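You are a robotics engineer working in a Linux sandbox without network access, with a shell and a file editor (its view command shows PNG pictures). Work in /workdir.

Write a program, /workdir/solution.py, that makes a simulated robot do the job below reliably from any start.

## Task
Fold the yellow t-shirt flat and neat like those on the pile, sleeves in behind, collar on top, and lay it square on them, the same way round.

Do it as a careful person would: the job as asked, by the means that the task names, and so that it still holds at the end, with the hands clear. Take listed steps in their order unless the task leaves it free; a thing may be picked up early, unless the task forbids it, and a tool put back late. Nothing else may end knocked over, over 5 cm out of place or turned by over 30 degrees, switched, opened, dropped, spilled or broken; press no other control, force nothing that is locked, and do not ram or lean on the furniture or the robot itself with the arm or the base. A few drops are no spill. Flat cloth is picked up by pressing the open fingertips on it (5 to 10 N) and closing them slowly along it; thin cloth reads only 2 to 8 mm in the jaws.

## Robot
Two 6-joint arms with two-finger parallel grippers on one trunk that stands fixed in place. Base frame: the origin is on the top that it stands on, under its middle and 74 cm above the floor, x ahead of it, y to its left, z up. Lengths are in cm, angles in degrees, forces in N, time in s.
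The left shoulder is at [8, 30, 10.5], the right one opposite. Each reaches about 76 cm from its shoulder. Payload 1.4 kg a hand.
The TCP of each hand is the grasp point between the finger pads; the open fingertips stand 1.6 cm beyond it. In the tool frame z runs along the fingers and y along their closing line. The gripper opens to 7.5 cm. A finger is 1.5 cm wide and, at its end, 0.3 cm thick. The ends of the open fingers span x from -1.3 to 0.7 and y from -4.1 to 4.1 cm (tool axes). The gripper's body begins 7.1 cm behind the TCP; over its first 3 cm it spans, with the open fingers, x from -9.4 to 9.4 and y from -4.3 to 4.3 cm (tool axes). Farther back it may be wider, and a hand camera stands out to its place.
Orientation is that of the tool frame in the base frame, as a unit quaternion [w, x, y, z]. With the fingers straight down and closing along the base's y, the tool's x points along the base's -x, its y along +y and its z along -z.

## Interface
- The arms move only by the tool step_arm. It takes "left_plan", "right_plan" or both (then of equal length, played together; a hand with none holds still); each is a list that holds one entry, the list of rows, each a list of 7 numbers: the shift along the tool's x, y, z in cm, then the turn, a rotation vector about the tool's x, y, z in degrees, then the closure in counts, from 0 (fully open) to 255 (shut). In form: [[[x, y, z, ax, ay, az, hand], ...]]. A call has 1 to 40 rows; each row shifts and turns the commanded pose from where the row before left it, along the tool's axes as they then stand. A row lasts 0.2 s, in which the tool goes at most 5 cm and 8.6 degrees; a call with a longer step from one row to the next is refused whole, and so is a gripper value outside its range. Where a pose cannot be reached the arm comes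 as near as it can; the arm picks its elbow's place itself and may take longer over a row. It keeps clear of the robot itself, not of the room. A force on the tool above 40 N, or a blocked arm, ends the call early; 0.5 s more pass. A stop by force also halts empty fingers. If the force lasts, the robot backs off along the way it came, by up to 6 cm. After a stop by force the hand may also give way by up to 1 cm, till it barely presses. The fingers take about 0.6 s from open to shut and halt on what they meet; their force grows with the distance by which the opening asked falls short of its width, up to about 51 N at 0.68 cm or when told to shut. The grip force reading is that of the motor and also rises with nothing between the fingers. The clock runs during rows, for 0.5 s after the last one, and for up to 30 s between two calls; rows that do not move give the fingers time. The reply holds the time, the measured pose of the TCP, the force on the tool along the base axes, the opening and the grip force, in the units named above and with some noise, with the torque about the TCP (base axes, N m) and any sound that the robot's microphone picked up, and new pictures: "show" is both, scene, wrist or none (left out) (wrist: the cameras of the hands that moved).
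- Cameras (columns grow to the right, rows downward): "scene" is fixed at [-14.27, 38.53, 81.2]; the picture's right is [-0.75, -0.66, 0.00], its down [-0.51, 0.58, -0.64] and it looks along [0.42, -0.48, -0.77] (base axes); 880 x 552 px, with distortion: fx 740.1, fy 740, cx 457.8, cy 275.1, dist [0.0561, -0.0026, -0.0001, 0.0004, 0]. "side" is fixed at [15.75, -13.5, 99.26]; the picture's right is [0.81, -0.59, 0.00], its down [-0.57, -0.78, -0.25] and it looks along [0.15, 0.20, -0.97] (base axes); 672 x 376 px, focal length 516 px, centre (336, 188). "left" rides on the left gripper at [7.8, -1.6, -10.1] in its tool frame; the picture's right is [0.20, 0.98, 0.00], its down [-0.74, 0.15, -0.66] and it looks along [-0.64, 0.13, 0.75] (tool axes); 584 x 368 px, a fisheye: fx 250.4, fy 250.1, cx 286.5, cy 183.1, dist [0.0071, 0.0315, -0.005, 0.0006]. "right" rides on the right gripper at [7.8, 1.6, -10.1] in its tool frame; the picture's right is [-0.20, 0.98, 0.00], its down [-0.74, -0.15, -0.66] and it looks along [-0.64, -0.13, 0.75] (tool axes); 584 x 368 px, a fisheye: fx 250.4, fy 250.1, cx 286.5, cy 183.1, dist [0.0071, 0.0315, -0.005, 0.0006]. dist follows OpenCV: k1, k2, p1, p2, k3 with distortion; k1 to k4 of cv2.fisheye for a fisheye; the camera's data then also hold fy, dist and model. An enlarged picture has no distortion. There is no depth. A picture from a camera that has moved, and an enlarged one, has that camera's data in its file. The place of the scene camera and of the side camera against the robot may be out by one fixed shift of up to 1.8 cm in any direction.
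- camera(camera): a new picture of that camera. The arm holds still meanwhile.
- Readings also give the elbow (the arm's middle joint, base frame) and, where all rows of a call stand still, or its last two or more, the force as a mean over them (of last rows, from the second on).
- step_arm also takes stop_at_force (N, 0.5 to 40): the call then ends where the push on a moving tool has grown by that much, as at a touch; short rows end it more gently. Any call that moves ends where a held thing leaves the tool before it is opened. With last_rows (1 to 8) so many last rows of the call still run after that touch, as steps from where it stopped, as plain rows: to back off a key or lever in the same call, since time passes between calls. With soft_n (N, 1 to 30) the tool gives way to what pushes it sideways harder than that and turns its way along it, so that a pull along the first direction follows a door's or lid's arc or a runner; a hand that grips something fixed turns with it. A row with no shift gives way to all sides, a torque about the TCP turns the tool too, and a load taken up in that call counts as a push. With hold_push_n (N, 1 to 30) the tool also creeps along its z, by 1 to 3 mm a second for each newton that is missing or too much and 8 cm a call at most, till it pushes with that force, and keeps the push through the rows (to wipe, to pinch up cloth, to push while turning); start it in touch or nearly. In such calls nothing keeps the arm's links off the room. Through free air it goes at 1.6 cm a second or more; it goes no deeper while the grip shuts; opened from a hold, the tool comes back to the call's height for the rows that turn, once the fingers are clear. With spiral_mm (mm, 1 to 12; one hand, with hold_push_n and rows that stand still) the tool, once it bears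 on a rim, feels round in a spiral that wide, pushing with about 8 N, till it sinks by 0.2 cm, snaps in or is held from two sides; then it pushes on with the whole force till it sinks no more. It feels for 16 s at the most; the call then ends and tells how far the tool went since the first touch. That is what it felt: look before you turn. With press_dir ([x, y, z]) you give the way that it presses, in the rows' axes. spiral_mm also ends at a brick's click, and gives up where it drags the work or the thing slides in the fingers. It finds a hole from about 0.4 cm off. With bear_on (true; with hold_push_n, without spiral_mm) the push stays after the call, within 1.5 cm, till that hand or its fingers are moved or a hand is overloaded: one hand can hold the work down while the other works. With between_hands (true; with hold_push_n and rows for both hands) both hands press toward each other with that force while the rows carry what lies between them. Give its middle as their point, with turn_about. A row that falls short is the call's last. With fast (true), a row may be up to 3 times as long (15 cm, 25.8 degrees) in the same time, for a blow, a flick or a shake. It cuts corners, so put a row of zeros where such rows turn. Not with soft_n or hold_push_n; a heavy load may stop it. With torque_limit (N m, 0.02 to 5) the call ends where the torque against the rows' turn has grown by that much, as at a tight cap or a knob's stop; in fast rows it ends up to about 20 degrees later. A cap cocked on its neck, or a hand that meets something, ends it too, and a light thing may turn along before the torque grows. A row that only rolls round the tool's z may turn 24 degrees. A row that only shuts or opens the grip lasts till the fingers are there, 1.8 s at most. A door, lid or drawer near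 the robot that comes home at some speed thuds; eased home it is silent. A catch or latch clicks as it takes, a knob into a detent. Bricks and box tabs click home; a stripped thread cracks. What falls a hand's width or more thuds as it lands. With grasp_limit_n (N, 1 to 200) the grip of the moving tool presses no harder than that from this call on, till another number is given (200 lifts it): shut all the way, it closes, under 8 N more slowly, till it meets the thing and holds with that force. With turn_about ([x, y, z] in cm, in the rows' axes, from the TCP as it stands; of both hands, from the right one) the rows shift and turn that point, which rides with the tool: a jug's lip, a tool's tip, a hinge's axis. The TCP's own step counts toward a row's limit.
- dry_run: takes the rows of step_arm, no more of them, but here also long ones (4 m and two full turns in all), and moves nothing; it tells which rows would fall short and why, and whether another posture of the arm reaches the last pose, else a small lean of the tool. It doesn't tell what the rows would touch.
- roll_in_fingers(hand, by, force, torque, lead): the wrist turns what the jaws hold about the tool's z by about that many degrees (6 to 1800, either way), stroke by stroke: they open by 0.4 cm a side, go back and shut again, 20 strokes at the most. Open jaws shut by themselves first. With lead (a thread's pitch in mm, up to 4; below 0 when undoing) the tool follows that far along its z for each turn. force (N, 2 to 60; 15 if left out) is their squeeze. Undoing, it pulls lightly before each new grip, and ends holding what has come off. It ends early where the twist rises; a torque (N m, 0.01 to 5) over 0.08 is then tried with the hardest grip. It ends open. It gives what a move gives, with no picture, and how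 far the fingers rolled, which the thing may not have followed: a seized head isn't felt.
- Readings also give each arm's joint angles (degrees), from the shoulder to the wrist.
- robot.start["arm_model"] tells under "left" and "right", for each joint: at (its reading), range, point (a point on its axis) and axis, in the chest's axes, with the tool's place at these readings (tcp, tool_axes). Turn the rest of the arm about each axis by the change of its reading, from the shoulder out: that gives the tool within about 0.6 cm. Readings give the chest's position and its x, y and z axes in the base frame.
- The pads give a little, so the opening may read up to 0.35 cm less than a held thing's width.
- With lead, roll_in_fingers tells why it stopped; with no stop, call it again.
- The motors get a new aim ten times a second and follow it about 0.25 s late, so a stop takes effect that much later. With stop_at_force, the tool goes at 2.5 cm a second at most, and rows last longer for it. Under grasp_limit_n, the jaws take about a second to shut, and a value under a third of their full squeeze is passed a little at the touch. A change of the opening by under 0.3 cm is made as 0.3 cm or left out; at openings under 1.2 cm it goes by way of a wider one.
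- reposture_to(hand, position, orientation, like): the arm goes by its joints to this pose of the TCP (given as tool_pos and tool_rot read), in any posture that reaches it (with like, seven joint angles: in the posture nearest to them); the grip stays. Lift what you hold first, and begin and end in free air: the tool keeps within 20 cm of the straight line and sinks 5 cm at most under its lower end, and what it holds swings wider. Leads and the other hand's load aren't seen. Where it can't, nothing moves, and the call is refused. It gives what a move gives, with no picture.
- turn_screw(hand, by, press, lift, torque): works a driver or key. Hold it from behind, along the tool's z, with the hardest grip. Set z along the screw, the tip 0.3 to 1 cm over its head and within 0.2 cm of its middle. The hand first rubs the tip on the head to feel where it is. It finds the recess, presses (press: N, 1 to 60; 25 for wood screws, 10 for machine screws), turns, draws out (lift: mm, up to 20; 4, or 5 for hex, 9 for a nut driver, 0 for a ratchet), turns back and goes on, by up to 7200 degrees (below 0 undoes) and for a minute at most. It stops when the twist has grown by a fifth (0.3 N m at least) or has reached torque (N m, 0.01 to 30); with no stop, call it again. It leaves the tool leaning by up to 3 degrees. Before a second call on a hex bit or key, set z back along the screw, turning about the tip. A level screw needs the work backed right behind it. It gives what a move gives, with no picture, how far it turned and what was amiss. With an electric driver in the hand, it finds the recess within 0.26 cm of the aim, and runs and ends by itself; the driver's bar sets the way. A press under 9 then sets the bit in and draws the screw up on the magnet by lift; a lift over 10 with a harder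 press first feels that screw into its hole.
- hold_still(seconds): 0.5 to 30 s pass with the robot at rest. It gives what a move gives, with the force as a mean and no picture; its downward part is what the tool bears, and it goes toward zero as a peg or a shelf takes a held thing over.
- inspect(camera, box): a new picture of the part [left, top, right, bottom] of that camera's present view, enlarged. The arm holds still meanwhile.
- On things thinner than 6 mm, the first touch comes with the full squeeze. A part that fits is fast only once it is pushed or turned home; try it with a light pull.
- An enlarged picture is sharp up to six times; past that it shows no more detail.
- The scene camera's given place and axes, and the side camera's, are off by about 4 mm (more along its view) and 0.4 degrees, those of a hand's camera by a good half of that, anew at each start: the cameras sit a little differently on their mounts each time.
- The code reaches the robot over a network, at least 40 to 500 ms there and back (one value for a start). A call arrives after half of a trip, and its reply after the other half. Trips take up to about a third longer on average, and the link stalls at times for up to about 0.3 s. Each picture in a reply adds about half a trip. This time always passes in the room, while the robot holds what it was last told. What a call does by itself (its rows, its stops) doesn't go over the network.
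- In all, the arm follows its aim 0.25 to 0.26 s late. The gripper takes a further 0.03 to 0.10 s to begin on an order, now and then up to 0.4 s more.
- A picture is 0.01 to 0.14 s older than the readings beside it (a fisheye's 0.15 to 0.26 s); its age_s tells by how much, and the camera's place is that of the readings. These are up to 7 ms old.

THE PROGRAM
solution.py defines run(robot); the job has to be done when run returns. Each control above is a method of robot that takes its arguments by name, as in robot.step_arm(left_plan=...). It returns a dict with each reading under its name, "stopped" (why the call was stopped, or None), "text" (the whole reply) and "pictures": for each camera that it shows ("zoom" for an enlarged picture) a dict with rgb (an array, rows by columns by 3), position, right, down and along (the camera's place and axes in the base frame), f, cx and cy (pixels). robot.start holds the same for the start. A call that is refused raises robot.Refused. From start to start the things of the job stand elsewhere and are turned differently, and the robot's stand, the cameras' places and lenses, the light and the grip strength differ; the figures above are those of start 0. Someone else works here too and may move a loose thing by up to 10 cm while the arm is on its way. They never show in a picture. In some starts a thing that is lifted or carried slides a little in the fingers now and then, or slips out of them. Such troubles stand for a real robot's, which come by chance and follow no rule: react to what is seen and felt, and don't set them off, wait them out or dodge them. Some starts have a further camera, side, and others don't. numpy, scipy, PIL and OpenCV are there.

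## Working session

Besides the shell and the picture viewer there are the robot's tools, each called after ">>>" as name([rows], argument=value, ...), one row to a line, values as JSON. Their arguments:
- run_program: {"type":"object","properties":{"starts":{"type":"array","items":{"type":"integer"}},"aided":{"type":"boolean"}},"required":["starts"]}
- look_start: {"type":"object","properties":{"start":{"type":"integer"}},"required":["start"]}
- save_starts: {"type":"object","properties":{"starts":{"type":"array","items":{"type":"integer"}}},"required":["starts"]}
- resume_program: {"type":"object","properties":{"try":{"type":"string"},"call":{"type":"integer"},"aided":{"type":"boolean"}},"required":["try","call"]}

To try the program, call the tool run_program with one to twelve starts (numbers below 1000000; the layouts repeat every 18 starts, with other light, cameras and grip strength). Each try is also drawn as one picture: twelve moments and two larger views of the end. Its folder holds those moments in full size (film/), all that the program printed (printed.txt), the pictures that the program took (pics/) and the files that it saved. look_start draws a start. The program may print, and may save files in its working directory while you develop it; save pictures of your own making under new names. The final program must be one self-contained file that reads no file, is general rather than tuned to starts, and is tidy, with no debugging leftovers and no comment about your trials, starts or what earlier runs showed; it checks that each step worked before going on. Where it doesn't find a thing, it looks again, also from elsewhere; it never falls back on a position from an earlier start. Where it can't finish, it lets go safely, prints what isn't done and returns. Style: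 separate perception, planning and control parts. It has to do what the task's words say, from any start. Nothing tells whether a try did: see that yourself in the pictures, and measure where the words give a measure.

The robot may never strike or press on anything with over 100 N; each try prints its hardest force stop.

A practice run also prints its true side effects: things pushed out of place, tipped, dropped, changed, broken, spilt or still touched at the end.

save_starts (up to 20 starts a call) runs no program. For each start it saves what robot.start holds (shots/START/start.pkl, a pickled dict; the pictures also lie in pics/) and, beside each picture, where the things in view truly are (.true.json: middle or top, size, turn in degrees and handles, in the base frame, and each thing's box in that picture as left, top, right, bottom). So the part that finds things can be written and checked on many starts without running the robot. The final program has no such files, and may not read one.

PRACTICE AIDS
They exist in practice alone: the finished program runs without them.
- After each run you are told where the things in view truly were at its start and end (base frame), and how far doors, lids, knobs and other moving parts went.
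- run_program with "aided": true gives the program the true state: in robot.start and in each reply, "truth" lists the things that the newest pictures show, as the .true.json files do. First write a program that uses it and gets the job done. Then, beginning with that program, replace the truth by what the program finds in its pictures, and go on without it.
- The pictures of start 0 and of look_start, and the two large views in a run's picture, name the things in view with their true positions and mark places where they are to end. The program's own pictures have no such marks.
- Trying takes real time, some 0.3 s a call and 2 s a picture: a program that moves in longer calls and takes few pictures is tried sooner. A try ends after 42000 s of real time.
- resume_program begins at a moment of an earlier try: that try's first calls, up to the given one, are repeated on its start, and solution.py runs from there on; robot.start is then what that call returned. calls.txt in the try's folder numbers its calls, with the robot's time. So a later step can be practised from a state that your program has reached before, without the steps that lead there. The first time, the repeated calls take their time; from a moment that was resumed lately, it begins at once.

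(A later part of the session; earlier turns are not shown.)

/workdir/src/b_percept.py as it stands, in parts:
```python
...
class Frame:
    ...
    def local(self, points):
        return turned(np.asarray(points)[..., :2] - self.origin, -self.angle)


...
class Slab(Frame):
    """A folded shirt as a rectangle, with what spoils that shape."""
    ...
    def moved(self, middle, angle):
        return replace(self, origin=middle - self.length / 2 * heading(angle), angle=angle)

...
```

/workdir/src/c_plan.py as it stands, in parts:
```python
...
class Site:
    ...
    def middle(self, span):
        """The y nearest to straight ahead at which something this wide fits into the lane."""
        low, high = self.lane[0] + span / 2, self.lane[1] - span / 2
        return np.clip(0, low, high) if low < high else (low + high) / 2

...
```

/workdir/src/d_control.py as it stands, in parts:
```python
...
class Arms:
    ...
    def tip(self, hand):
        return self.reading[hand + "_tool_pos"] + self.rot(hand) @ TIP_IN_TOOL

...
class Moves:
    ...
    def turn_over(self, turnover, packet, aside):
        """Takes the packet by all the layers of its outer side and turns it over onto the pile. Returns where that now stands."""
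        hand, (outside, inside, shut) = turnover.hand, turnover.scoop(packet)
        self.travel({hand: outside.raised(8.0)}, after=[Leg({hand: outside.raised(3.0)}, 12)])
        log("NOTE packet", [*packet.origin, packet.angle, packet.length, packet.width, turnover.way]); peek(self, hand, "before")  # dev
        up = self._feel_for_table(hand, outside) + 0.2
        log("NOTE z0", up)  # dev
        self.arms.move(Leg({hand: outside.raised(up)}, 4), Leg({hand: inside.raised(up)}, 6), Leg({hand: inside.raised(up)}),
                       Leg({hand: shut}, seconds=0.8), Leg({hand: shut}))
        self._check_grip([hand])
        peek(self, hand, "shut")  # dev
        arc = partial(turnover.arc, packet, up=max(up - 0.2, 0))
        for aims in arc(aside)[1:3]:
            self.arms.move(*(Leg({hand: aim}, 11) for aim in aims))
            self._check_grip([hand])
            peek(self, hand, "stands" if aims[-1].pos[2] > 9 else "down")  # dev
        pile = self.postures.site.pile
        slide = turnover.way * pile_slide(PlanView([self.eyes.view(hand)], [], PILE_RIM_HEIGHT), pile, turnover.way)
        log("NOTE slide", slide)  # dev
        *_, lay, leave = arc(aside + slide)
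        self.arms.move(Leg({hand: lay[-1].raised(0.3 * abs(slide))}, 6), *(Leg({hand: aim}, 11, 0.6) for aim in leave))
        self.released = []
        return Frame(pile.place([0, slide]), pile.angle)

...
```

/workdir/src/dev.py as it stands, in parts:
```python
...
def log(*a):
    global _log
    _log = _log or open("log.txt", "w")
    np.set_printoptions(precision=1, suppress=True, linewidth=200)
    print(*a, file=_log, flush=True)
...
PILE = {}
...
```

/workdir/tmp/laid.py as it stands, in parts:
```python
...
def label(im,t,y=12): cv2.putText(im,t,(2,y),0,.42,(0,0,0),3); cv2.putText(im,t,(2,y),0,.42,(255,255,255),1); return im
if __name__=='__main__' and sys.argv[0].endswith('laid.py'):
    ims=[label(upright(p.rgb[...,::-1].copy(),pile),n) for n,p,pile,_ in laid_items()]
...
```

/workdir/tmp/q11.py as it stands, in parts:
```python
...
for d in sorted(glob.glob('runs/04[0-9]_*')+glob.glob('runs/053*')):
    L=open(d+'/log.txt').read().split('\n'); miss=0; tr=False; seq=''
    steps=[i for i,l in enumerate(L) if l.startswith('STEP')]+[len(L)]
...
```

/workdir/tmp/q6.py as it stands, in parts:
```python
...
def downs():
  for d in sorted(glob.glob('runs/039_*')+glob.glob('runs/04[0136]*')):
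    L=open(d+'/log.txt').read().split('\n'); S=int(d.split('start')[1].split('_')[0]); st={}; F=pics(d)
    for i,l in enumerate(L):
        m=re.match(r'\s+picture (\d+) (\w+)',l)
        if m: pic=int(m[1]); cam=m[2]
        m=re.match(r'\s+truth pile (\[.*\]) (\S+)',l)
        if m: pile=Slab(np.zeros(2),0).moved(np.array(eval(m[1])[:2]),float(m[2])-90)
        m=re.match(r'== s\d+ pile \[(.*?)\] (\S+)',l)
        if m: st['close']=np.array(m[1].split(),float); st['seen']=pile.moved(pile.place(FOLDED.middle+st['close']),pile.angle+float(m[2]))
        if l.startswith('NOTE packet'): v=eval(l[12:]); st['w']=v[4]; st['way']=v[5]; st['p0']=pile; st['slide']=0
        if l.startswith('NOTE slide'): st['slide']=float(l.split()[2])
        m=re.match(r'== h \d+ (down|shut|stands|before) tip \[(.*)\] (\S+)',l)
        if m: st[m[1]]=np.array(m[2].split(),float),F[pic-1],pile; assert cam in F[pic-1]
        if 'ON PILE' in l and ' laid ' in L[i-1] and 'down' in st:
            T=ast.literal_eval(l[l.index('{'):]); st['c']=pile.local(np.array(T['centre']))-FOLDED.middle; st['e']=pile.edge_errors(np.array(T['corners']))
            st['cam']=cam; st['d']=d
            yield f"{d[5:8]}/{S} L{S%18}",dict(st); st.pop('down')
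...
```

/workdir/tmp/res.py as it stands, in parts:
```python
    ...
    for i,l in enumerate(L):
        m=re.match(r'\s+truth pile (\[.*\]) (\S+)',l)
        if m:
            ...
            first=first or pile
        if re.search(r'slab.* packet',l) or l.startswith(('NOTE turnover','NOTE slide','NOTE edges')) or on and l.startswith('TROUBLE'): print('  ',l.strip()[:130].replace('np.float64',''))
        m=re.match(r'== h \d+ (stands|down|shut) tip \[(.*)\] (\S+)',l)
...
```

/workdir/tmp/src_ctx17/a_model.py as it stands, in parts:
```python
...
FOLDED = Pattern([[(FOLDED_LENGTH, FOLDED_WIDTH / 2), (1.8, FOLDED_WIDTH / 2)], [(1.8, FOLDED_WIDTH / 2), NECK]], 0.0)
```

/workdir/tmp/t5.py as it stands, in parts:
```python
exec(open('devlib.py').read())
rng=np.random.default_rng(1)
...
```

```bash
cd /workdir && python tmp/res.py 057 | grep -E "^##|^   (shut|stands|down)|NOTE turnover" | cut -c1-170
```

```text
## runs/057_start400 
   NOTE turnover (1, 45, 0, (3.0))
   shut [ 13.  -24.2   2.2] 0.85 [  4.6 -15.5   1.2] [  4.7 -22.4   1. ] [ 11.4 -14.1   0.7] [ 13.5 -22.1   1.4] [  3.8 -20.2   0.2]
   stands [ 9.3 -3.  10.5] 0.82 [  2.4 -10.4   4.3] [ 1.9 -3.4  8.3] [  9.4 -10.9   4.2] [10.6 -3.4  8.9] [ 1.5 -6.4  5.6]
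   down [9.7 4.5 6.3] 0.82 [ 2.9 -4.4  5.2] [2.3 3.6 4.5] [ 9.8 -5.   5.9] [11.2  3.9  5. ] [ 1.8 -0.8  4.3]
## runs/057_start401 
   NOTE turnover (1, 45, -10, (9.0))
   shut [ 19.5 -23.1   2.2] 0.9 [ 12.5 -14.8   0.8] [ 11.7 -22.7   2.6] [ 19.5 -13.6   0.7] [ 19.  -23.    2.8] [ 10.7 -19.7   0.2]
   stands [ 8.6 -2.3 10.3] 0.86 [  3.9 -10.2   4.4] [ 2.2 -2.4  8.7] [ 10.7 -11.2   4.3] [ 9.4 -3.  10. ] [ 1.9 -6.1  4.7]
   down [8.5 4.4 6.4] 0.86 [ 4.1 -4.8  4.9] [2.2 3.8 4.9] [10.8 -5.9  5.9] [9.4 3.9 6. ] [ 1.6 -1.6  4.3]
## runs/057_start402 
   NOTE turnover (1, 45, 20, (0.0))
   shut [ 11.6 -24.2   2.3] 0.9 [  1.9 -16.7   0.8] [  3.4 -22.8   1.1] [ 10.6 -15.9   0.9] [ 11.9 -24.    1.9] [  2.8 -22.4   0.2]
   stands [10.6 -2.8  9.8] 0.86 [  1.2 -10.1   3.8] [ 2.4 -2.5  6.8] [10.  -9.6  4.3] [10.7 -2.7  9.2] [ 2.3 -4.5  6. ]
   down [10.4  3.2  6.9] 0.86 [ 1.1 -5.9  4.4] [2.1 2.5 5.1] [ 9.8 -4.6  5.1] [10.6  3.4  5.9] [1.9 0.2 5.1]
   NOTE turnover (1, 45, 20, (0.0))
   shut [ 12.6 -24.1   2.2] 0.79 [  5.7 -13.4   1.5] [  7.  -23.6   3.1] [ 11.2 -13.6   0.6] [ 11.8 -22.9   1.2] [  1.7 -19.8   0.2]
   stands [11.5 -2.7 10.1] 0.74 [  5.4 -10.7   2.7] [ 5.9 -0.9  8.8] [ 10.6 -11.1   3.4] [10.7 -2.9  8.1] [ 1.3 -6.6  4.2]
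   down [11.5  3.4  7. ] 0.74 [ 4.9 -6.8  5. ] [5.8 5.1 5.4] [ 9.9 -6.5  5.8] [10.6  3.1  4.8] [ 0.8 -1.9  4.3]
## runs/057_start403 
   NOTE turnover (1, 45, 0, (16.5))
   shut [ 29.2 -22.6   2.2] 0.77 [ 19.9 -13.9   1.5] [ 21.  -20.5   0.4] [ 27.5 -12.6   1.4] [ 28.4 -21.7   2. ] [ 19.9 -19.    0.2]
   down [9.1 1.5 8.1] 0.76 [ 1.9 -8.1  3.5] [ 1.4 -0.2  6.3] [ 8.7 -7.5  5.1] [8.1 1.  7.4] [ 1.1 -4.   5.2]
   down [9.8 3.8 6.7] 0.76 [ 1.8 -7.6  4.7] [1.8 1.7 5.2] [ 8.9 -5.9  5.4] [8.8 2.9 5.7] [ 1.4 -2.7  4.3]
## runs/057_start404 Not done: cap.
   NOTE turnover (1, 45, 30, (0.0))
   shut [ 12.8 -22.9   2. ] 0.84 [  3.3 -12.1   1.6] [  2.8 -20.7   1.4] [  9.1 -13.7   0.6] [  9.9 -20.1   1.9] [  1.9 -19.3   0.3]
   stands [12.6 -0.7  9.7] 0.81 [  2.9 -11.4   2.2] [ 2.1 -4.1  6.3] [  8.6 -12.1   4.3] [ 8.6 -5.5  6.3] [ 1.4 -7.   4.5]
   down [12.6  5.6  5.8] 0.81 [ 3.4 -9.9  5.1] [2.7 0.7 4.3] [ 9.3 -7.1  5.9] [ 9.  -0.9  5.1] [ 1.9 -2.8  4.4]
## runs/057_start405 Not done: cap.
## runs/057_start406 Not done: cap.
   NOTE turnover (1, 45, 10, (0.0))
   shut [ 12.  -22.3   2.2] 0.96 [  4.1 -14.7   0.7] [  3.6 -20.7   1.3] [ 10.6 -13.1   0.6] [  9.8 -22.5   3. ] [  1.8 -20.    0.2]
   stands [10.1 -1.4  9.8] 0.91 [ 4.3 -9.3  5.1] [ 3.  -1.8  6.6] [ 10.9 -10.3   4.6] [ 8.7 -1.7 10.4] [ 2.1 -4.8  4.8]
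   down [9.7 4.7 6. ] 0.91 [ 4.6 -4.4  5.4] [2.7 2.9 4.4] [11.5 -5.2  6. ] [8.6 4.8 6.4] [ 1.7 -0.9  4.3]
## runs/057_start407 
   NOTE turnover (1, 35, 20, (0.0))
   shut [ 11.9 -23.6   2.5] 0.94 [  4.7 -13.4   1.9] [  5.3 -23.8   3.4] [  9.8 -15.9   0.9] [ 10.7 -24.1   2.9] [  0.7 -19.8   0.2]
   stands [11.3 -1.8  9.7] 0.91 [  4.7 -10.1   3.7] [ 5.4 -0.5 10.7] [ 9.8 -8.8  5.5] [10.6 -1.3 11.2] [ 1.3 -5.4  4.9]
   down [11.2  4.6  6.7] 0.9 [ 5.2 -5.1  5. ] [5.7 6.9 6.1] [10.2 -3.   5.5] [10.8  6.   7.6] [ 1.2 -0.3  4.3]
   NOTE turnover (1, 35, 20, (0.0))
   shut [ 10.2 -22.3   2.7] 1.02 [  1.7 -18.1   1.2] [  2.3 -21.    0.5] [  8.9 -15.1   1. ] [  8.1 -22.5   2.7] [  0.6 -19.2   0.2]
   stands [10.2  1.7  9.6] 0.99 [ 2.4 -2.1  5.6] [3.6 1.8 7.2] [10.1 -4.1  5.1] [ 8.9  1.8 10.7] [ 1.9 -1.3  6.2]
   down [10.   3.3  6.8] 0.99 [ 2.5 -1.4  4.9] [3.5 2.7 4.8] [10.2 -3.6  5.2] [8.9 4.2 7.3] [ 2.  -0.6  4.9]
## runs/057_start408 Not done: cap.
   NOTE turnover (1, 45, 0, (0.0))
   shut [ 12.6 -22.4   2.3] 0.46 [  5.8 -14.1   1.2] [  5.  -19.7   1.1] [ 10.9 -10.4   1.5] [ 10.8 -20.3   1.1] [  1.2 -18.2   0.2]
   stands [10.5 -2.7 10.5] 0.46 [  5.6 -10.8   4.1] [ 4.2 -5.3  6.4] [ 10.9 -10.5   1.3] [ 9.4 -6.4  7.4] [ 1.4 -8.8  2.9]
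   down [10.2  3.3  6.7] 0.46 [ 5.2 -7.2  4.6] [ 3.9 -0.9  4.7] [ 10.5 -11.1   4.7] [ 9.1 -1.4  5.3] [ 0.2 -5.7  4.2]
## runs/057_start409 Not done: cap.
   NOTE turnover (1, 30, 30, (0.0))
   shut [ 10.5 -23.8   2.7] 0.93 [  1.3 -18.3   0.6] [  2.1 -23.7   0.9] [  8.7 -16.6   1. ] [  9.2 -23.9   2.2] [  0.9 -21.6   0.2]
   stands [11.1 -1.7 10.5] 0.85 [ 2.9 -6.3  5.3] [ 3.5 -1.3  9.3] [10.1 -7.1  5.8] [10.3 -1.6 11.6] [ 2.9 -3.3  6.7]
   down [10.4  4.5  5.8] 0.85 [ 2.5 -2.   4.8] [3.1 5.3 5. ] [10.3 -2.2  5.1] [10.1  5.5  6.7] [2.3 1.3 4.5]
## runs/057_start410 
   NOTE turnover (1, 45, 10, (0.0))
   shut [ 13.  -23.8   2.6] 0.74 [  4.8 -16.2   1.9] [  5.7 -21.    0.4] [ 11.4 -13.9   1.1] [ 13.3 -24.4   2.3] [  3.6 -20.7   0.2]
   stands [11.1 -3.6 10.1] 0.72 [  3.6 -10.1   3.6] [ 4.1 -5.3  5.9] [ 10.6 -10.5   2.5] [11.2 -2.6  9.7] [ 2.4 -7.1  4.6]
   down [10.6  1.8  6.8] 0.72 [ 2.5 -6.4  4.7] [ 3.3 -1.   4.9] [ 9.7 -7.4  5.1] [10.6  2.8  6.2] [ 1.4 -3.2  4.3]
## runs/057_start411 
   NOTE turnover (1, 45, 10, (0.0))
   shut [ 10.7 -25.5   2.5] 0.82 [  2.8 -19.7   0.8] [  4.9 -24.3   1.1] [ 10.3 -16.4   1.1] [ 11.9 -25.3   1.3] [  2.  -22.9   0.2]
   stands [10.5 -4.3 10.1] 0.78 [ 2.6 -8.   5.3] [ 5.2 -3.6  7.9] [ 10.  -10.3   3.8] [12.  -3.4  9. ] [ 2.1 -5.6  6.2]
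   down [10.7  2.3  7.1] 0.82 [ 2.4 -1.9  4.5] [5.3 2.6 5.5] [ 9.7 -5.2  5.1] [12.   3.1  5.8] [2.2 0.4 4.3]
```

View /workdir/tmp/a.jpg

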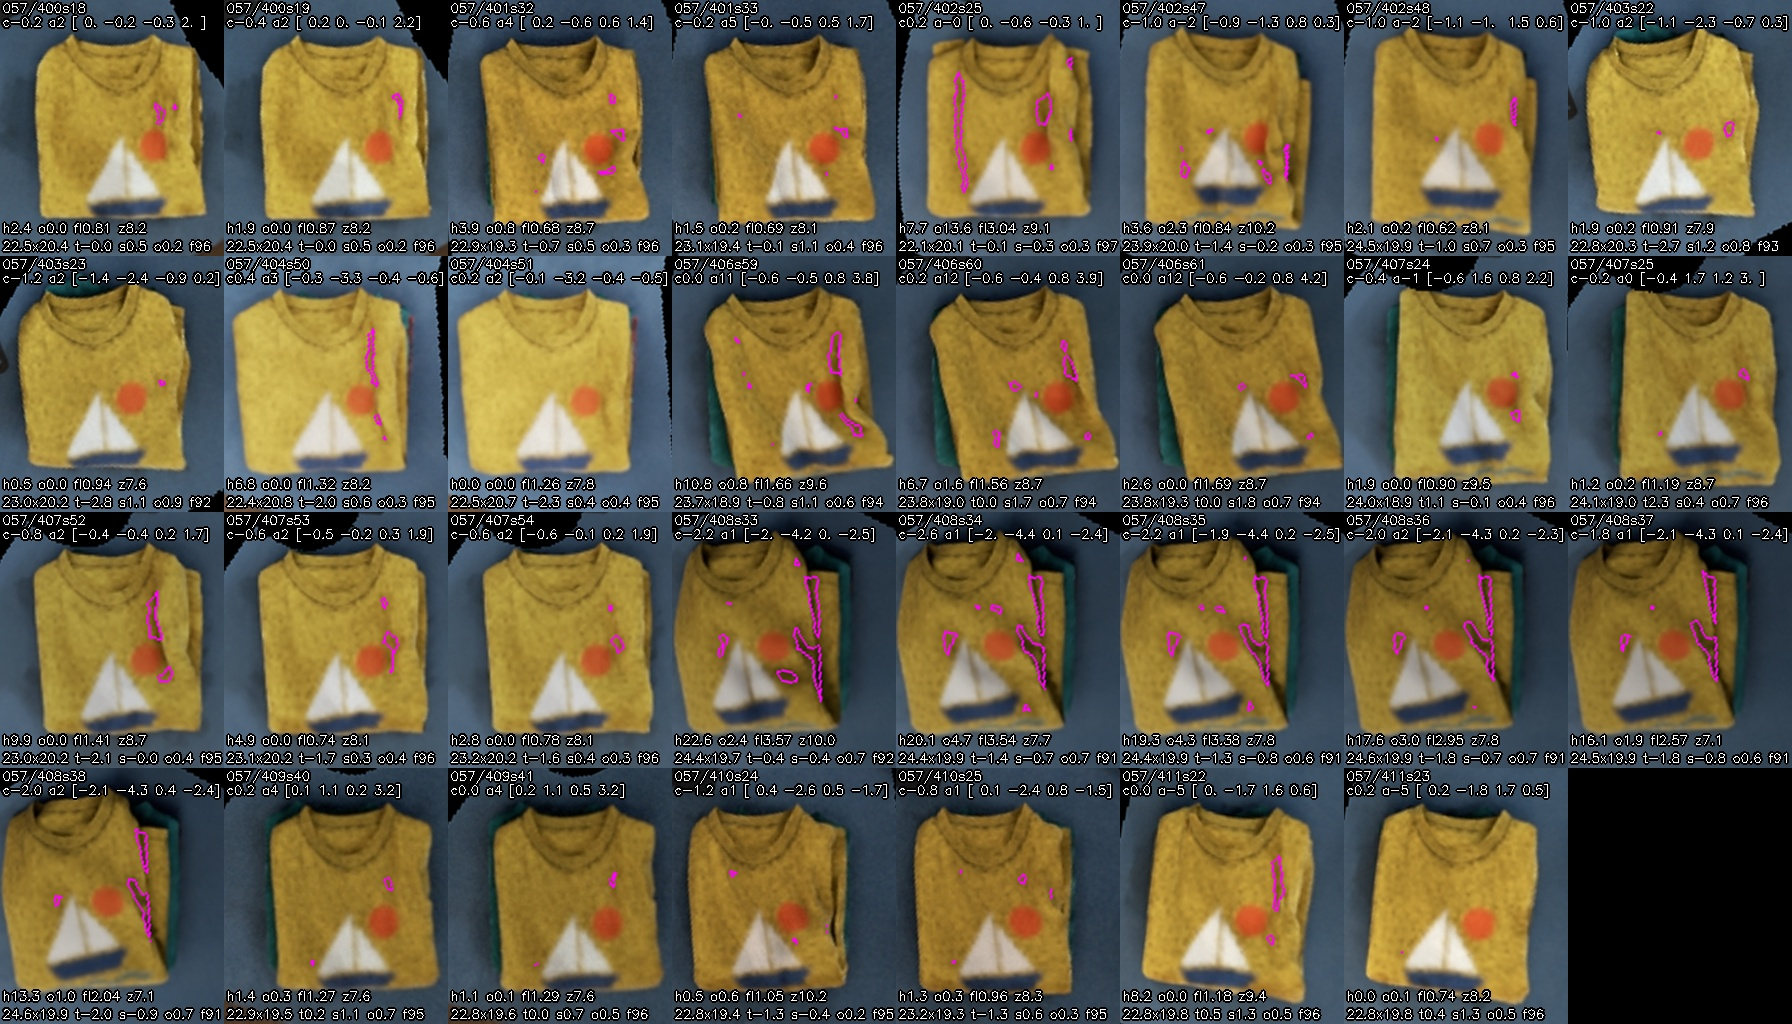

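```bash
cd /workdir && cat > tmp/q12.py <<'E'
exec(open('devlib.py').read())
import ast,re
R=[]
for d in sorted(glob.glob('runs/04[01367]_*')+glob.glob('runs/05[3789]_*')+glob.glob('runs/06*')):
    if not os.path.exists(d+'/log.txt'): continue
    L=open(d+'/log.txt').read().split('\n'); cur=None; n=0
    for i,l in enumerate(L):
        m=re.match(r'\s+truth pile (\[.*\]) (\S+)',l)
        if m: pile=Slab(np.zeros(2),0).moved(np.array(eval(m[1])[:2]),float(m[2])-90)
        if l.startswith('NOTE turnover'): T=eval(l[14:].replace('np.float64',''))
        m=re.match(r'== s\d+ pile \[(.*?)\] (\S+)',l)
        if m: perr=np.array(m[1].split(),float); aerr=float(m[2])
        if 'ON PILE' in l and ' close ' in L[i-1]: TP=ast.literal_eval(l[l.index('{'):])
        if l.startswith('NOTE packet'):
            p=eval(l[12:].replace('np.float64','')); pk=Slab(np.array(p[:2]),*p[2:5]); n+=1
            cur=dict(d=d[5:],n=n,T=T,perr=perr,aerr=aerr,pk=pk,pile0=pile,kerr=pile.local(pk.middle())-pile.local(np.array(TP['centre'])),h=[])
        if cur is None: continue
        if l.startswith('NOTE z0'): cur['z0']=float(l.split()[2])
        m=re.match(r'== h (\d+) (before|stands|down|shut) tip \[(.*)\] (\S+)',l)
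        if m: tip=np.array(m[3].split(),float); cur[m[2]]=np.r_[cur['pile0'].local(tip),tip[2],float(m[4])]; cur['h'].append((m[2],int(m[1]),int([x for x in L[:i] if 'picture' in x][-1].split()[1])))
        if l.startswith('NOTE slide'): cur['slide']=float(l.split()[2])
        m=re.match(r'== s\d+ laid \[(.*?)\] (\S+)',l)
        if m: cur['seen']=np.array(m[1].split(),float); cur['ang']=float(m[2])
        if 'ON PILE' in l and ' laid ' in L[i-1]:
            t=ast.literal_eval(l[l.index('{'):]); c=np.array(t['centre'])
            cur['c']=pile.local(c)-FOLDED.middle; cur['c0']=cur['pile0'].local(c)-FOLDED.middle; cur['pile']=pile
            if 'down' in cur and 'shut' in cur: R.append(cur)
            cur=None
if __name__=='__main__' and len(sys.argv)>1:
  for r in R: print(r['d'],r['n'],r['T'][1:],'w%.2f %.2f'%(r['shut'][3],r['down'][3]),'z%.1f'%r['shut'][2],'z0 %.1f'%r['z0'],'W%.1f'%r['pk'].width,'perr',r['perr'],'kerr',r['kerr'],'tip %.1f'%r['down'][1],'sl %.1f/%.1f'%(r.get('slide',0),r['c0'][1]-r['c'][1]),'c',r['c'],'seen',r['seen'],'a',r['ang'],'aerr',r['aerr'])
E
python tmp/q12.py 1
```

```text
040_start72 1 (45, 0, 0.0) w0.82 0.82 z2.2 z0 0.1 W19.9 perr [0.2 1.7] kerr [-0.2 -0.2] tip 6.0 sl 0.0/0.0 c [0.3 0.9] seen [-0.7  0.6] a -1.0 aerr 0.4
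040_start74 1 (45, 0, 7.5) w0.90 0.82 z2.2 z0 0.3 W18.3 perr [0. 1.] kerr [-0.5  0.3] tip 4.1 sl 0.0/0.0 c [1.2 1.3] seen [-0.4  1. ] a -1.0 aerr -0.0
040_start75 1 (45, 20, -3.0) w0.81 0.76 z2.3 z0 0.4 W19.1 perr [0.1 1. ] kerr [-0.8 -0.4] tip 4.7 sl 0.0/0.1 c [1.  0.9] seen [-0.7  1.5] a -2.0 aerr 5.5
040_start77 1 (45, -10, 7.5) w0.88 0.78 z2.4 z0 -0.0 W18.7 perr [-2.1  1.7] kerr [-1.3  0.8] tip 5.1 sl 0.0/0.0 c [0.3 0.8] seen [-1.   0.8] a 3.0 aerr 4.4
040_start79 1 (45, 0, 18.0) w0.78 0.74 z1.9 z0 0.2 W18.9 perr [-0.5  0.9] kerr [-0.9 -0.7] tip 4.2 sl 0.0/1.4 c [ 2.3 -1.9] seen [ 0.7 -0.3] a -3.0 aerr 3.0
040_start83 1 (30, 10, 0.0) w0.87 0.84 z2.4 z0 1.0 W19.1 perr [-0.3  0.5] kerr [-0.6 -0. ] tip 4.3 sl 0.0/0.2 c [1.9 0.1] seen [ 0.4 -0.4] a 4.0 aerr -0.1
040_start99 1 (45, 10, -19.5) w0.86 0.78 z2.0 z0 0.4 W18.8 perr [1.1 0.5] kerr [-0.6  0.4] tip 4.3 sl 0.0/0.0 c [1.1 0.2] seen [-0.9 -0. ] a -1.0 aerr 1.5
041_start102 1 (45, 0, 3.0) w0.92 0.85 z2.1 z0 0.3 W18.7 perr [-0.7  1.1] kerr [-1.3  0.6] tip 4.3 sl 0.0/0.0 c [1.4 1.2] seen [-0.   0.7] a 1.0 aerr 2.2
041_start103 1 (30, 30, 0.0) w0.88 0.82 z2.5 z0 1.2 W18.1 perr [-1.   0.5] kerr [-0.7  0.5] tip 8.7 sl 0.0/0.0 c [1.3 6.5] seen [-2.8  5.3] a 6.0 aerr 0.4
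041_start104 1 (45, 10, 0.0) w0.79 0.76 z2.5 z0 0.8 W19.1 perr [ 0.2 -0.6] kerr [-1.2 -0.4] tip 2.8 sl 0.0/2.3 c [ 1.6 -3.2] seen [-1.9 -1.1] a 1.0 aerr 3.6
041_start106 1 (45, 20, 0.0) w0.86 0.81 z2.5 z0 0.5 W20.4 perr [1.  0.5] kerr [-0.7 -0.9] tip 5.1 sl 0.0/0.0 c [ 1.4 -0.1] seen [-0.5 -0.1] a -5.0 aerr -2.8
041_start115 1 (45, 0, 16.5) w0.82 0.79 z2.1 z0 0.2 W19.7 perr [-0.2  1.4] kerr [-0.7 -0.3] tip 5.4 sl 0.0/0.0 c [2.3 0.1] seen [ 1.  -0.5] a 11.0 aerr 2.9
041_start92 1 (45, 0, 9.0) w0.88 0.84 z2.1 z0 0.3 W18.7 perr [-0.2  0.6] kerr [-0.5 -0.7] tip 3.8 sl 0.0/1.0 c [ 0.3 -0.4] seen [-2.  -0.1] a 3.0 aerr 0.8
041_start93 1 (45, 20, -3.0) w0.85 0.77 z2.2 z0 0.4 W18.8 perr [-0.   0.8] kerr [-0.6 -0.1] tip 4.3 sl 0.0/0.4 c [ 0.5 -0.4] seen [-1.4  0.2] a 3.0 aerr 5.4
043_start121 1 (30, 30, 0.0) w0.88 0.83 z2.6 z0 1.3 W19.7 perr [-0.6  0.7] kerr [-0.4  0.4] tip 5.2 sl 0.0/0.1 c [1.4 1.4] seen [-0.   1.3] a 2.0 aerr 0.5
043_start122 1 (45, 10, 0.0) w0.91 0.86 z2.4 z0 0.8 W18.5 perr [ 0.4 -0.3] kerr [-1.2 -0.4] tip 3.0 sl 1.1/1.7 c [1.7 0.2] seen [0.5 0.5] a 2.0 aerr 3.1
043_start130 1 (45, 0, 3.0) w0.84 0.81 z2.1 z0 0.4 W18.7 perr [-0.3  1.1] kerr [-0.4 -0.1] tip 5.0 sl 0.0/0.0 c [1.1 0.6] seen [-0.5  0.8] a -2.0 aerr -0.7
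043_start133 1 (45, 0, 16.5) w0.78 0.74 z2.1 z0 0.2 W19.7 perr [-0.5  1.2] kerr [-0.7  0.4] tip 4.8 sl 0.0/0.0 c [ 0.9 -0.5] seen [-0.4 -1. ] a 5.0 aerr 4.3
043_start135 1 (45, 0, -19.5) w0.86 0.81 z2.2 z0 0.4 W18.5 perr [1.4 0.5] kerr [-0.3  0.1] tip 3.6 sl 3.0/3.2 c [ 0.7 -2.3] seen [-1.2 -2.3] a 3.0 aerr 1.3
043_start151 1 (45, 0, 16.5) w0.82 0.74 z2.3 z0 0.2 W19.5 perr [-0.8  1.4] kerr [-0.8 -0.4] tip 4.9 sl 3.0/1.6 c [1.3 1.3] seen [-1.4  0.5] a 10.0 aerr 4.7
043_start153 1 (45, 10, -18.0) w0.94 0.91 z2.2 z0 0.4 W19.2 perr [1.3 0.8] kerr [-0.4  0.7] tip 4.1 sl 0.0/0.0 c [0.9 1.5] seen [-0.7  1. ] a -0.0 aerr 0.7
043_start169 1 (45, 0, 16.5) w0.78 0.73 z2.2 z0 0.2 W19.6 perr [-0.2  1.9] kerr [-0.7  0.5] tip 5.2 sl 0.0/0.0 c [1.4 0.2] seen [ 0.5 -0.1] a 10.0 aerr 3.7
043_start171 1 (45, 10, -18.0) w0.90 0.85 z2.2 z0 0.4 W18.4 perr [1.1 0.9] kerr [-0.7  0.3] tip 4.0 sl 0.0/0.0 c [1. 0.] seen [-1.1 -0.3] a -1.0 aerr 0.8
043_start187 1 (45, 0, 16.5) w0.95 0.87 z2.2 z0 0.2 W19.0 perr [-0.3  1. ] kerr [-0.8 -0.4] tip 3.8 sl 3.0/1.0 c [2.1 1.9] seen [-1.  -0.4] a -6.0 aerr 4.2
043_start205 1 (45, 0, 16.5) w0.78 0.74 z2.2 z0 0.2 W18.9 perr [-0.4  0.9] kerr [-0.8 -0.4] tip 4.2 sl 1.1/0.1 c [2.4 0.2] seen [-0.  -1.1] a 4.0 aerr 3.4
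043_start223 1 (45, 0, 16.5) w0.88 0.84 z2.2 z0 0.2 W19.4 perr [-0.2  1.6] kerr [-1.   0.1] tip 4.8 sl 3.0/0.8 c [2.9 3.2] seen [0.4 0.5] a 5.0 aerr 2.6
046_start189 1 (45, 10, -18.0) w0.83 0.79 z2.2 z0 0.4 W19.2 perr [1.5 0.7] kerr [-0.2  0.3] tip 3.5 sl 0.0/0.0 c [ 0.2 -0.6] seen [-1.4 -0.6] a -9.0 aerr -0.0
046_start207 1 (45, 0, -19.5) w0.96 0.94 z2.2 z0 0.4 W19.0 perr [1.3 0.6] kerr [-0.4  0.4] tip 3.5 sl 0.5/0.3 c [0.8 0.3] seen [-1.1 -0.1] a 1.0 aerr 0.9
046_start225 1 (45, 0, -18.0) w0.66 0.62 z2.2 z0 0.4 W20.1 perr [1.1 0.6] kerr [-0.4 -0.6] tip 3.6 sl 1.8/1.7 c [-1.7 -2.7] seen [-2.8 -2.3] a -9.0 aerr 0.6
046_start241 1 (45, 0, 16.5) w0.80 0.74 z2.3 z0 0.2 W19.2 perr [-0.5  1.2] kerr [-0.9 -0.1] tip 3.5 sl 0.0/0.1 c [ 2.2 -1.3] seen [ 1.1 -1.6] a 10.0 aerr 4.0
046_start259 1 (45, 0, 16.5) w0.78 0.78 z2.1 z0 0.2 W18.9 perr [-0.5  1.3] kerr [-1. -0.] tip 3.3 sl 0.0/0.0 c [ 3.  -1.6] seen [ 1. -2.] a 10.0 aerr 4.0
046_start277 1 (45, 0, 16.5) w0.81 0.78 z2.2 z0 0.2 W19.4 perr [-0.3  1.4] kerr [-0.7  0.1] tip 4.2 sl 0.0/0.0 c [ 3.1 -0.9] seen [ 1.7 -1.3] a 7.0 aerr 3.4
046_start313 1 (45, 0, 16.5) w0.84 0.82 z2.2 z0 0.2 W19.3 perr [-0.4  1. ] kerr [-0.4 -0.4] tip 3.5 sl 0.0/0.0 c [ 2.  -0.3] seen [ 1.1 -0.9] a 14.0 aerr 4.2
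046_start331 1 (45, 0, 16.5) w0.79 0.79 z2.1 z0 0.2 W19.2 perr [-0.5  1.2] kerr [-0.6 -0.1] tip 3.8 sl 1.1/0.4 c [ 2.3 -0. ] seen [ 0.5 -0.8] a 7.0 aerr 4.3
046_start89 1 (45, 20, 0.0) w0.91 0.78 z2.1 z0 0.5 W20.1 perr [-0.6  3.1] kerr [-0.   1.4] tip 6.7 sl 0.0/0.0 c [1.5 2. ] seen [0.1 1.6] a 5.0 aerr -0.8
046_start96 1 (45, 20, 0.0) w0.82 0.80 z2.3 z0 0.8 W19.2 perr [-0.1 -0. ] kerr [-1.2 -0.2] tip 2.8 sl 0.0/0.0 c [ 1.2 -1.4] seen [-0.1 -1.6] a -4.0 aerr 1.6
047_start109 1 (40, 30, 0.0) w0.95 0.92 z2.3 z0 1.1 W19.0 perr [-0.5  0.9] kerr [-0.9 -0.1] tip 4.5 sl 0.0/0.0 c [1.  0.9] seen [-0.5  1.3] a 3.0 aerr 2.8
047_start112 1 (45, 0, 3.0) w0.82 0.76 z2.3 z0 0.3 W19.0 perr [-0.3  1. ] kerr [-0.4 -0.2] tip 4.0 sl 0.0/0.0 c [ 1.  -1.4] seen [-0.6 -1.2] a -1.0 aerr -0.2
047_start112 2 (45, 0, 3.0) w0.82 0.82 z2.2 z0 0.4 W18.9 perr [-0.4  1. ] kerr [-0.3 -0.1] tip 4.4 sl 0.0/0.0 c [1.3 0.1] seen [-0.1  0.3] a 0.0 aerr -0.2
047_start113 1 (45, -10, 9.0) w0.73 0.73 z2.0 z0 -0.1 W19.5 perr [-1.7  1.7] kerr [-1.2  1. ] tip 4.4 sl 1.8/1.5 c [ 1.8 -1.2] seen [ 0.6 -1.6] a 7.0 aerr 2.9
047_start114 1 (45, 20, 0.0) w0.71 0.70 z2.2 z0 0.8 W19.9 perr [-0.   0.1] kerr [-1.2 -0.4] tip 3.6 sl 1.4/1.6 c [ 1.  -2.6] seen [-0.2 -2.2] a -0.0 aerr 1.7
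047_start114 2 (45, 20, 0.0) w0.88 0.85 z2.4 z0 0.8 W18.5 perr [-0.1  0.2] kerr [-1.5 -0.5] tip 4.1 sl 0.0/0.0 c [1.1 0.1] seen [-0.2  0.8] a -6.0 aerr 1.3
047_start116 1 (45, 20, 0.0) w0.80 0.76 z2.2 z0 -0.1 W20.0 perr [1.8 2.5] kerr [ 0.8 -0.1] tip 6.5 sl 0.0/0.0 c [ 0.8 -1. ] seen [-0.8 -0.9] a 4.0 aerr 1.1
047_start118 1 (45, 10, 0.0) w0.93 0.90 z2.1 z0 0.4 W19.0 perr [-0.5  1.8] kerr [-0.   0.6] tip 5.3 sl 0.0/0.0 c [1.1 2.2] seen [-0.   1.5] a 9.0 aerr 3.0
047_start118 2 (45, 10, 0.0) w0.90 0.84 z2.2 z0 0.4 W18.8 perr [-0.4  1.8] kerr [-0.7  1. ] tip 3.7 sl 0.0/0.0 c [1.9 0.2] seen [ 0.4 -0.6] a 4.0 aerr 1.9
047_start120 1 (45, -10, 0.0) w0.83 0.78 z2.1 z0 0.3 W18.7 perr [-0.7  1.2] kerr [-0.9  0.9] tip 4.1 sl 0.1/0.0 c [ 1.  -0.2] seen [-0.7 -0.2] a 1.0 aerr 3.4
047_start120 2 (45, -10, 0.0) w0.91 0.86 z2.2 z0 0.3 W18.6 perr [-0.7  1.2] kerr [-1.5  0.9] tip 3.8 sl 0.1/0.0 c [ 1.9 -0.6] seen [ 0.1 -0.7] a -4.0 aerr 3.2
047_start123 1 (45, 10, 0.0) w0.90 0.88 z2.7 z0 1.3 W18.4 perr [ 0.5 -0.8] kerr [-1.8 -0.4] tip 2.2 sl 0.0/0.0 c [ 2.  -0.7] seen [0.1 0.3] a -11.0 aerr -1.9
047_start123 2 (45, 10, 0.0) w0.88 0.82 z2.6 z0 1.2 W19.3 perr [ 0.5 -0.7] kerr [-1.6 -0.3] tip 2.3 sl 0.0/0.0 c [ 1.4 -1.4] seen [-2.1 -1.2] a 2.0 aerr -1.9
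047_start124 2 (45, 20, 0.0) w0.89 0.79 z2.3 z0 0.5 W19.5 perr [0.6 1. ] kerr [ 0.1 -1.5] tip 4.4 sl 0.0/0.0 c [-0.  -0.9] seen [-1.3 -1. ] a -3.0 aerr -2.9
047_start124 3 (45, 20, 0.0) w0.82 0.77 z2.2 z0 0.5 W19.7 perr [0.5 0.9] kerr [-0.5 -1.1] tip 4.6 sl 0.2/0.0 c [ 1.1 -1.3] seen [-0.7 -1.7] a -3.0 aerr -2.8
047_start125 1 (45, 20, 0.0) w0.88 0.84 z2.1 z0 0.6 W19.5 perr [-0.6  2.9] kerr [0.1 1.1] tip 6.5 sl 0.0/0.0 c [1.3 1.5] seen [-0.3  2. ] a 5.0 aerr -0.6
047_start139 1 (30, 30, 0.0) w0.90 0.82 z2.5 z0 1.3 W19.0 perr [-0.3  0.7] kerr [-0.3  0.2] tip 4.2 sl 0.0/0.0 c [1.1 0.2] seen [-0.2  0.1] a -1.0 aerr 0.2
047_start139 2 (30, 30, 0.0) w0.90 0.82 z2.5 z0 1.2 W17.8 perr [-0.5  0.8] kerr [-1.1 -0.1] tip 3.7 sl 0.0/0.0 c [1.  0.6] seen [-2.6  1.2] a 7.0 aerr 0.6
047_start140 1 (45, 10, 0.0) w0.94 0.86 z2.5 z0 0.8 W18.2 perr [ 0.3 -0.5] kerr [-1.1 -0.4] tip 1.6 sl 1.0/1.0 c [ 1.2 -0.7] seen [ 0.  -0.9] a 3.0 aerr 4.4
053_start342 1 (45, 0, 0.0) w0.79 0.74 z2.2 z0 0.1 W18.5 perr [-0.1  1.7] kerr [-0.5 -0.2] tip 4.5 sl 0.0/0.0 c [0.1 0. ] seen [-1.7  0.5] a -4.0 aerr 0.2
053_start343 1 (40, 30, 0.0) w0.76 0.76 z2.4 z0 1.1 W20.0 perr [-0.1  0.7] kerr [-0.4  0.4] tip 4.6 sl 0.0/0.3 c [ 1.4 -0.1] seen [-0.2 -0. ] a 3.0 aerr 1.9
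053_start344 1 (45, 0, 7.5) w0.87 0.85 z2.1 z0 0.3 W19.1 perr [-0.5  0.7] kerr [-1.  -0.2] tip 3.7 sl 0.5/0.0 c [0.9 0.2] seen [-0.6 -0.3] a -2.0 aerr 0.8
053_start345 1 (45, 30, -3.0) w0.88 0.82 z2.2 z0 0.5 W19.0 perr [0.4 1. ] kerr [-0.8 -0.3] tip 4.4 sl 0.0/0.0 c [ 1.1 -0.4] seen [-0.9 -0.4] a 5.0 aerr 4.9
053_start346 1 (45, 0, 3.0) w0.91 0.86 z2.1 z0 0.4 W18.4 perr [-0.5  1.2] kerr [-0.8  0.2] tip 3.8 sl 0.0/0.0 c [1.6 1.5] seen [-0.2  1.2] a -1.0 aerr -0.4
053_start347 1 (45, -10, 9.0) w0.86 0.84 z2.0 z0 -0.1 W18.5 perr [-1.7  1.7] kerr [-1.6  1.2] tip 4.3 sl 0.1/0.0 c [1.7 0.4] seen [ 0.4 -0.3] a 6.0 aerr 3.0
053_start353 1 (35, 20, 0.0) w0.90 0.86 z2.5 z0 1.3 W19.1 perr [0.1 0.8] kerr [ 0.1 -0. ] tip 3.9 sl 0.0/0.0 c [ 1.3 -1.4] seen [-0.1 -1.8] a -1.0 aerr -0.4
053_start353 2 (35, 20, 0.0) w0.94 0.86 z2.7 z0 1.2 W18.6 perr [0.3 0.9] kerr [-0.3  0.1] tip 4.8 sl 0.0/0.3 c [2. 1.] seen [0.3 1.4] a 2.0 aerr -1.1
053_start355 1 (30, 30, 0.0) w0.93 0.87 z2.8 z0 1.2 W18.2 perr [-0.5  0.5] kerr [-0.9 -0. ] tip 3.8 sl 0.0/0.1 c [1.9 1. ] seen [-0.2  1.7] a -1.0 aerr 0.4
057_start400 1 (45, 0, 3.0) w0.85 0.82 z2.2 z0 0.3 W19.6 perr [-0.7  0.9] kerr [-0.5 -0.1] tip 4.5 sl 0.0/0.0 c [1.3 0.7] seen [-0.2  0.9] a 2.0 aerr 0.1
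057_start401 1 (45, -10, 9.0) w0.90 0.86 z2.2 z0 -0.1 W19.1 perr [-1.8  1.7] kerr [-1.6  1. ] tip 4.4 sl 0.0/0.0 c [1.5 0.3] seen [0.3 0.5] a 4.0 aerr 3.0
057_start402 1 (45, 20, 0.0) w0.90 0.86 z2.3 z0 0.8 W18.8 perr [-0.   0.1] kerr [-0.9 -0.2] tip 3.2 sl 0.0/0.3 c [ 0.9 -0.1] seen [-0.1  0.2] a 0.0 aerr 2.0
057_start402 2 (45, 20, 0.0) w0.79 0.74 z2.2 z0 0.8 W18.9 perr [-0.   0.1] kerr [-1.5 -0.6] tip 3.1 sl 1.0/1.1 c [ 1.9 -1.3] seen [ 0.1 -0.6] a -2.0 aerr 1.6
057_start403 1 (45, 0, 16.5) w0.77 0.76 z2.2 z0 0.2 W18.4 perr [-0.3  1.2] kerr [-0.6 -0.2] tip 3.8 sl 1.3/0.5 c [ 1.9 -0.2] seen [-0.8 -1.2] a 2.0 aerr 4.2
057_start404 1 (45, 30, 0.0) w0.84 0.81 z2.0 z0 0.0 W19.0 perr [1.8 2.5] kerr [ 0.6 -0.3] tip 5.6 sl 0.0/0.0 c [ 1.2 -1.9] seen [-0.3 -1.7] a 3.0 aerr 0.5
057_start406 1 (45, 10, 0.0) w0.96 0.91 z2.2 z0 0.3 W18.4 perr [-0.7  1.7] kerr [-0.6  0.4] tip 4.7 sl 0.0/0.1 c [1.4 1.5] seen [-0.2  1.2] a 11.0 aerr 3.3
057_start407 1 (35, 20, 0.0) w0.94 0.90 z2.5 z0 1.3 W19.2 perr [0.  1.1] kerr [-0.7  0.3] tip 4.6 sl 0.0/0.0 c [1.9 1.8] seen [0.  2.1] a -1.0 aerr -0.3
057_start407 2 (35, 20, 0.0) w1.02 0.99 z2.7 z0 1.3 W18.5 perr [0.1 1.2] kerr [-0.   0.5] tip 3.3 sl 0.0/0.0 c [1.3 1.1] seen [-0.   0.9] a 2.0 aerr -1.0
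057_start408 1 (45, 0, 0.0) w0.46 0.46 z2.3 z0 0.3 W18.1 perr [-0.8  1.1] kerr [-1.   0.3] tip 3.3 sl 0.0/0.0 c [ 1.1 -3.9] seen [-0.9 -3.1] a 1.0 aerr 3.7
057_start409 1 (30, 30, 0.0) w0.93 0.85 z2.7 z0 1.2 W18.9 perr [-0.4  1. ] kerr [-0.5  0.6] tip 4.5 sl 0.0/0.0 c [1.7 2.6] seen [0.1 1.9] a 4.0 aerr -0.0
057_start410 1 (45, 10, 0.0) w0.74 0.72 z2.6 z0 0.8 W17.6 perr [ 0.2 -0.5] kerr [-1.2 -0.5] tip 1.8 sl 1.7/1.6 c [ 2.1 -2. ] seen [ 0.4 -2.1] a 1.0 aerr 4.1
057_start411 1 (45, 10, 0.0) w0.82 0.82 z2.5 z0 1.1 W18.8 perr [ 0.2 -0.7] kerr [-1.3  0. ] tip 2.3 sl 0.0/0.0 c [ 1.7 -0.2] seen [ 0.4 -0.5] a -5.0 aerr -1.4
```

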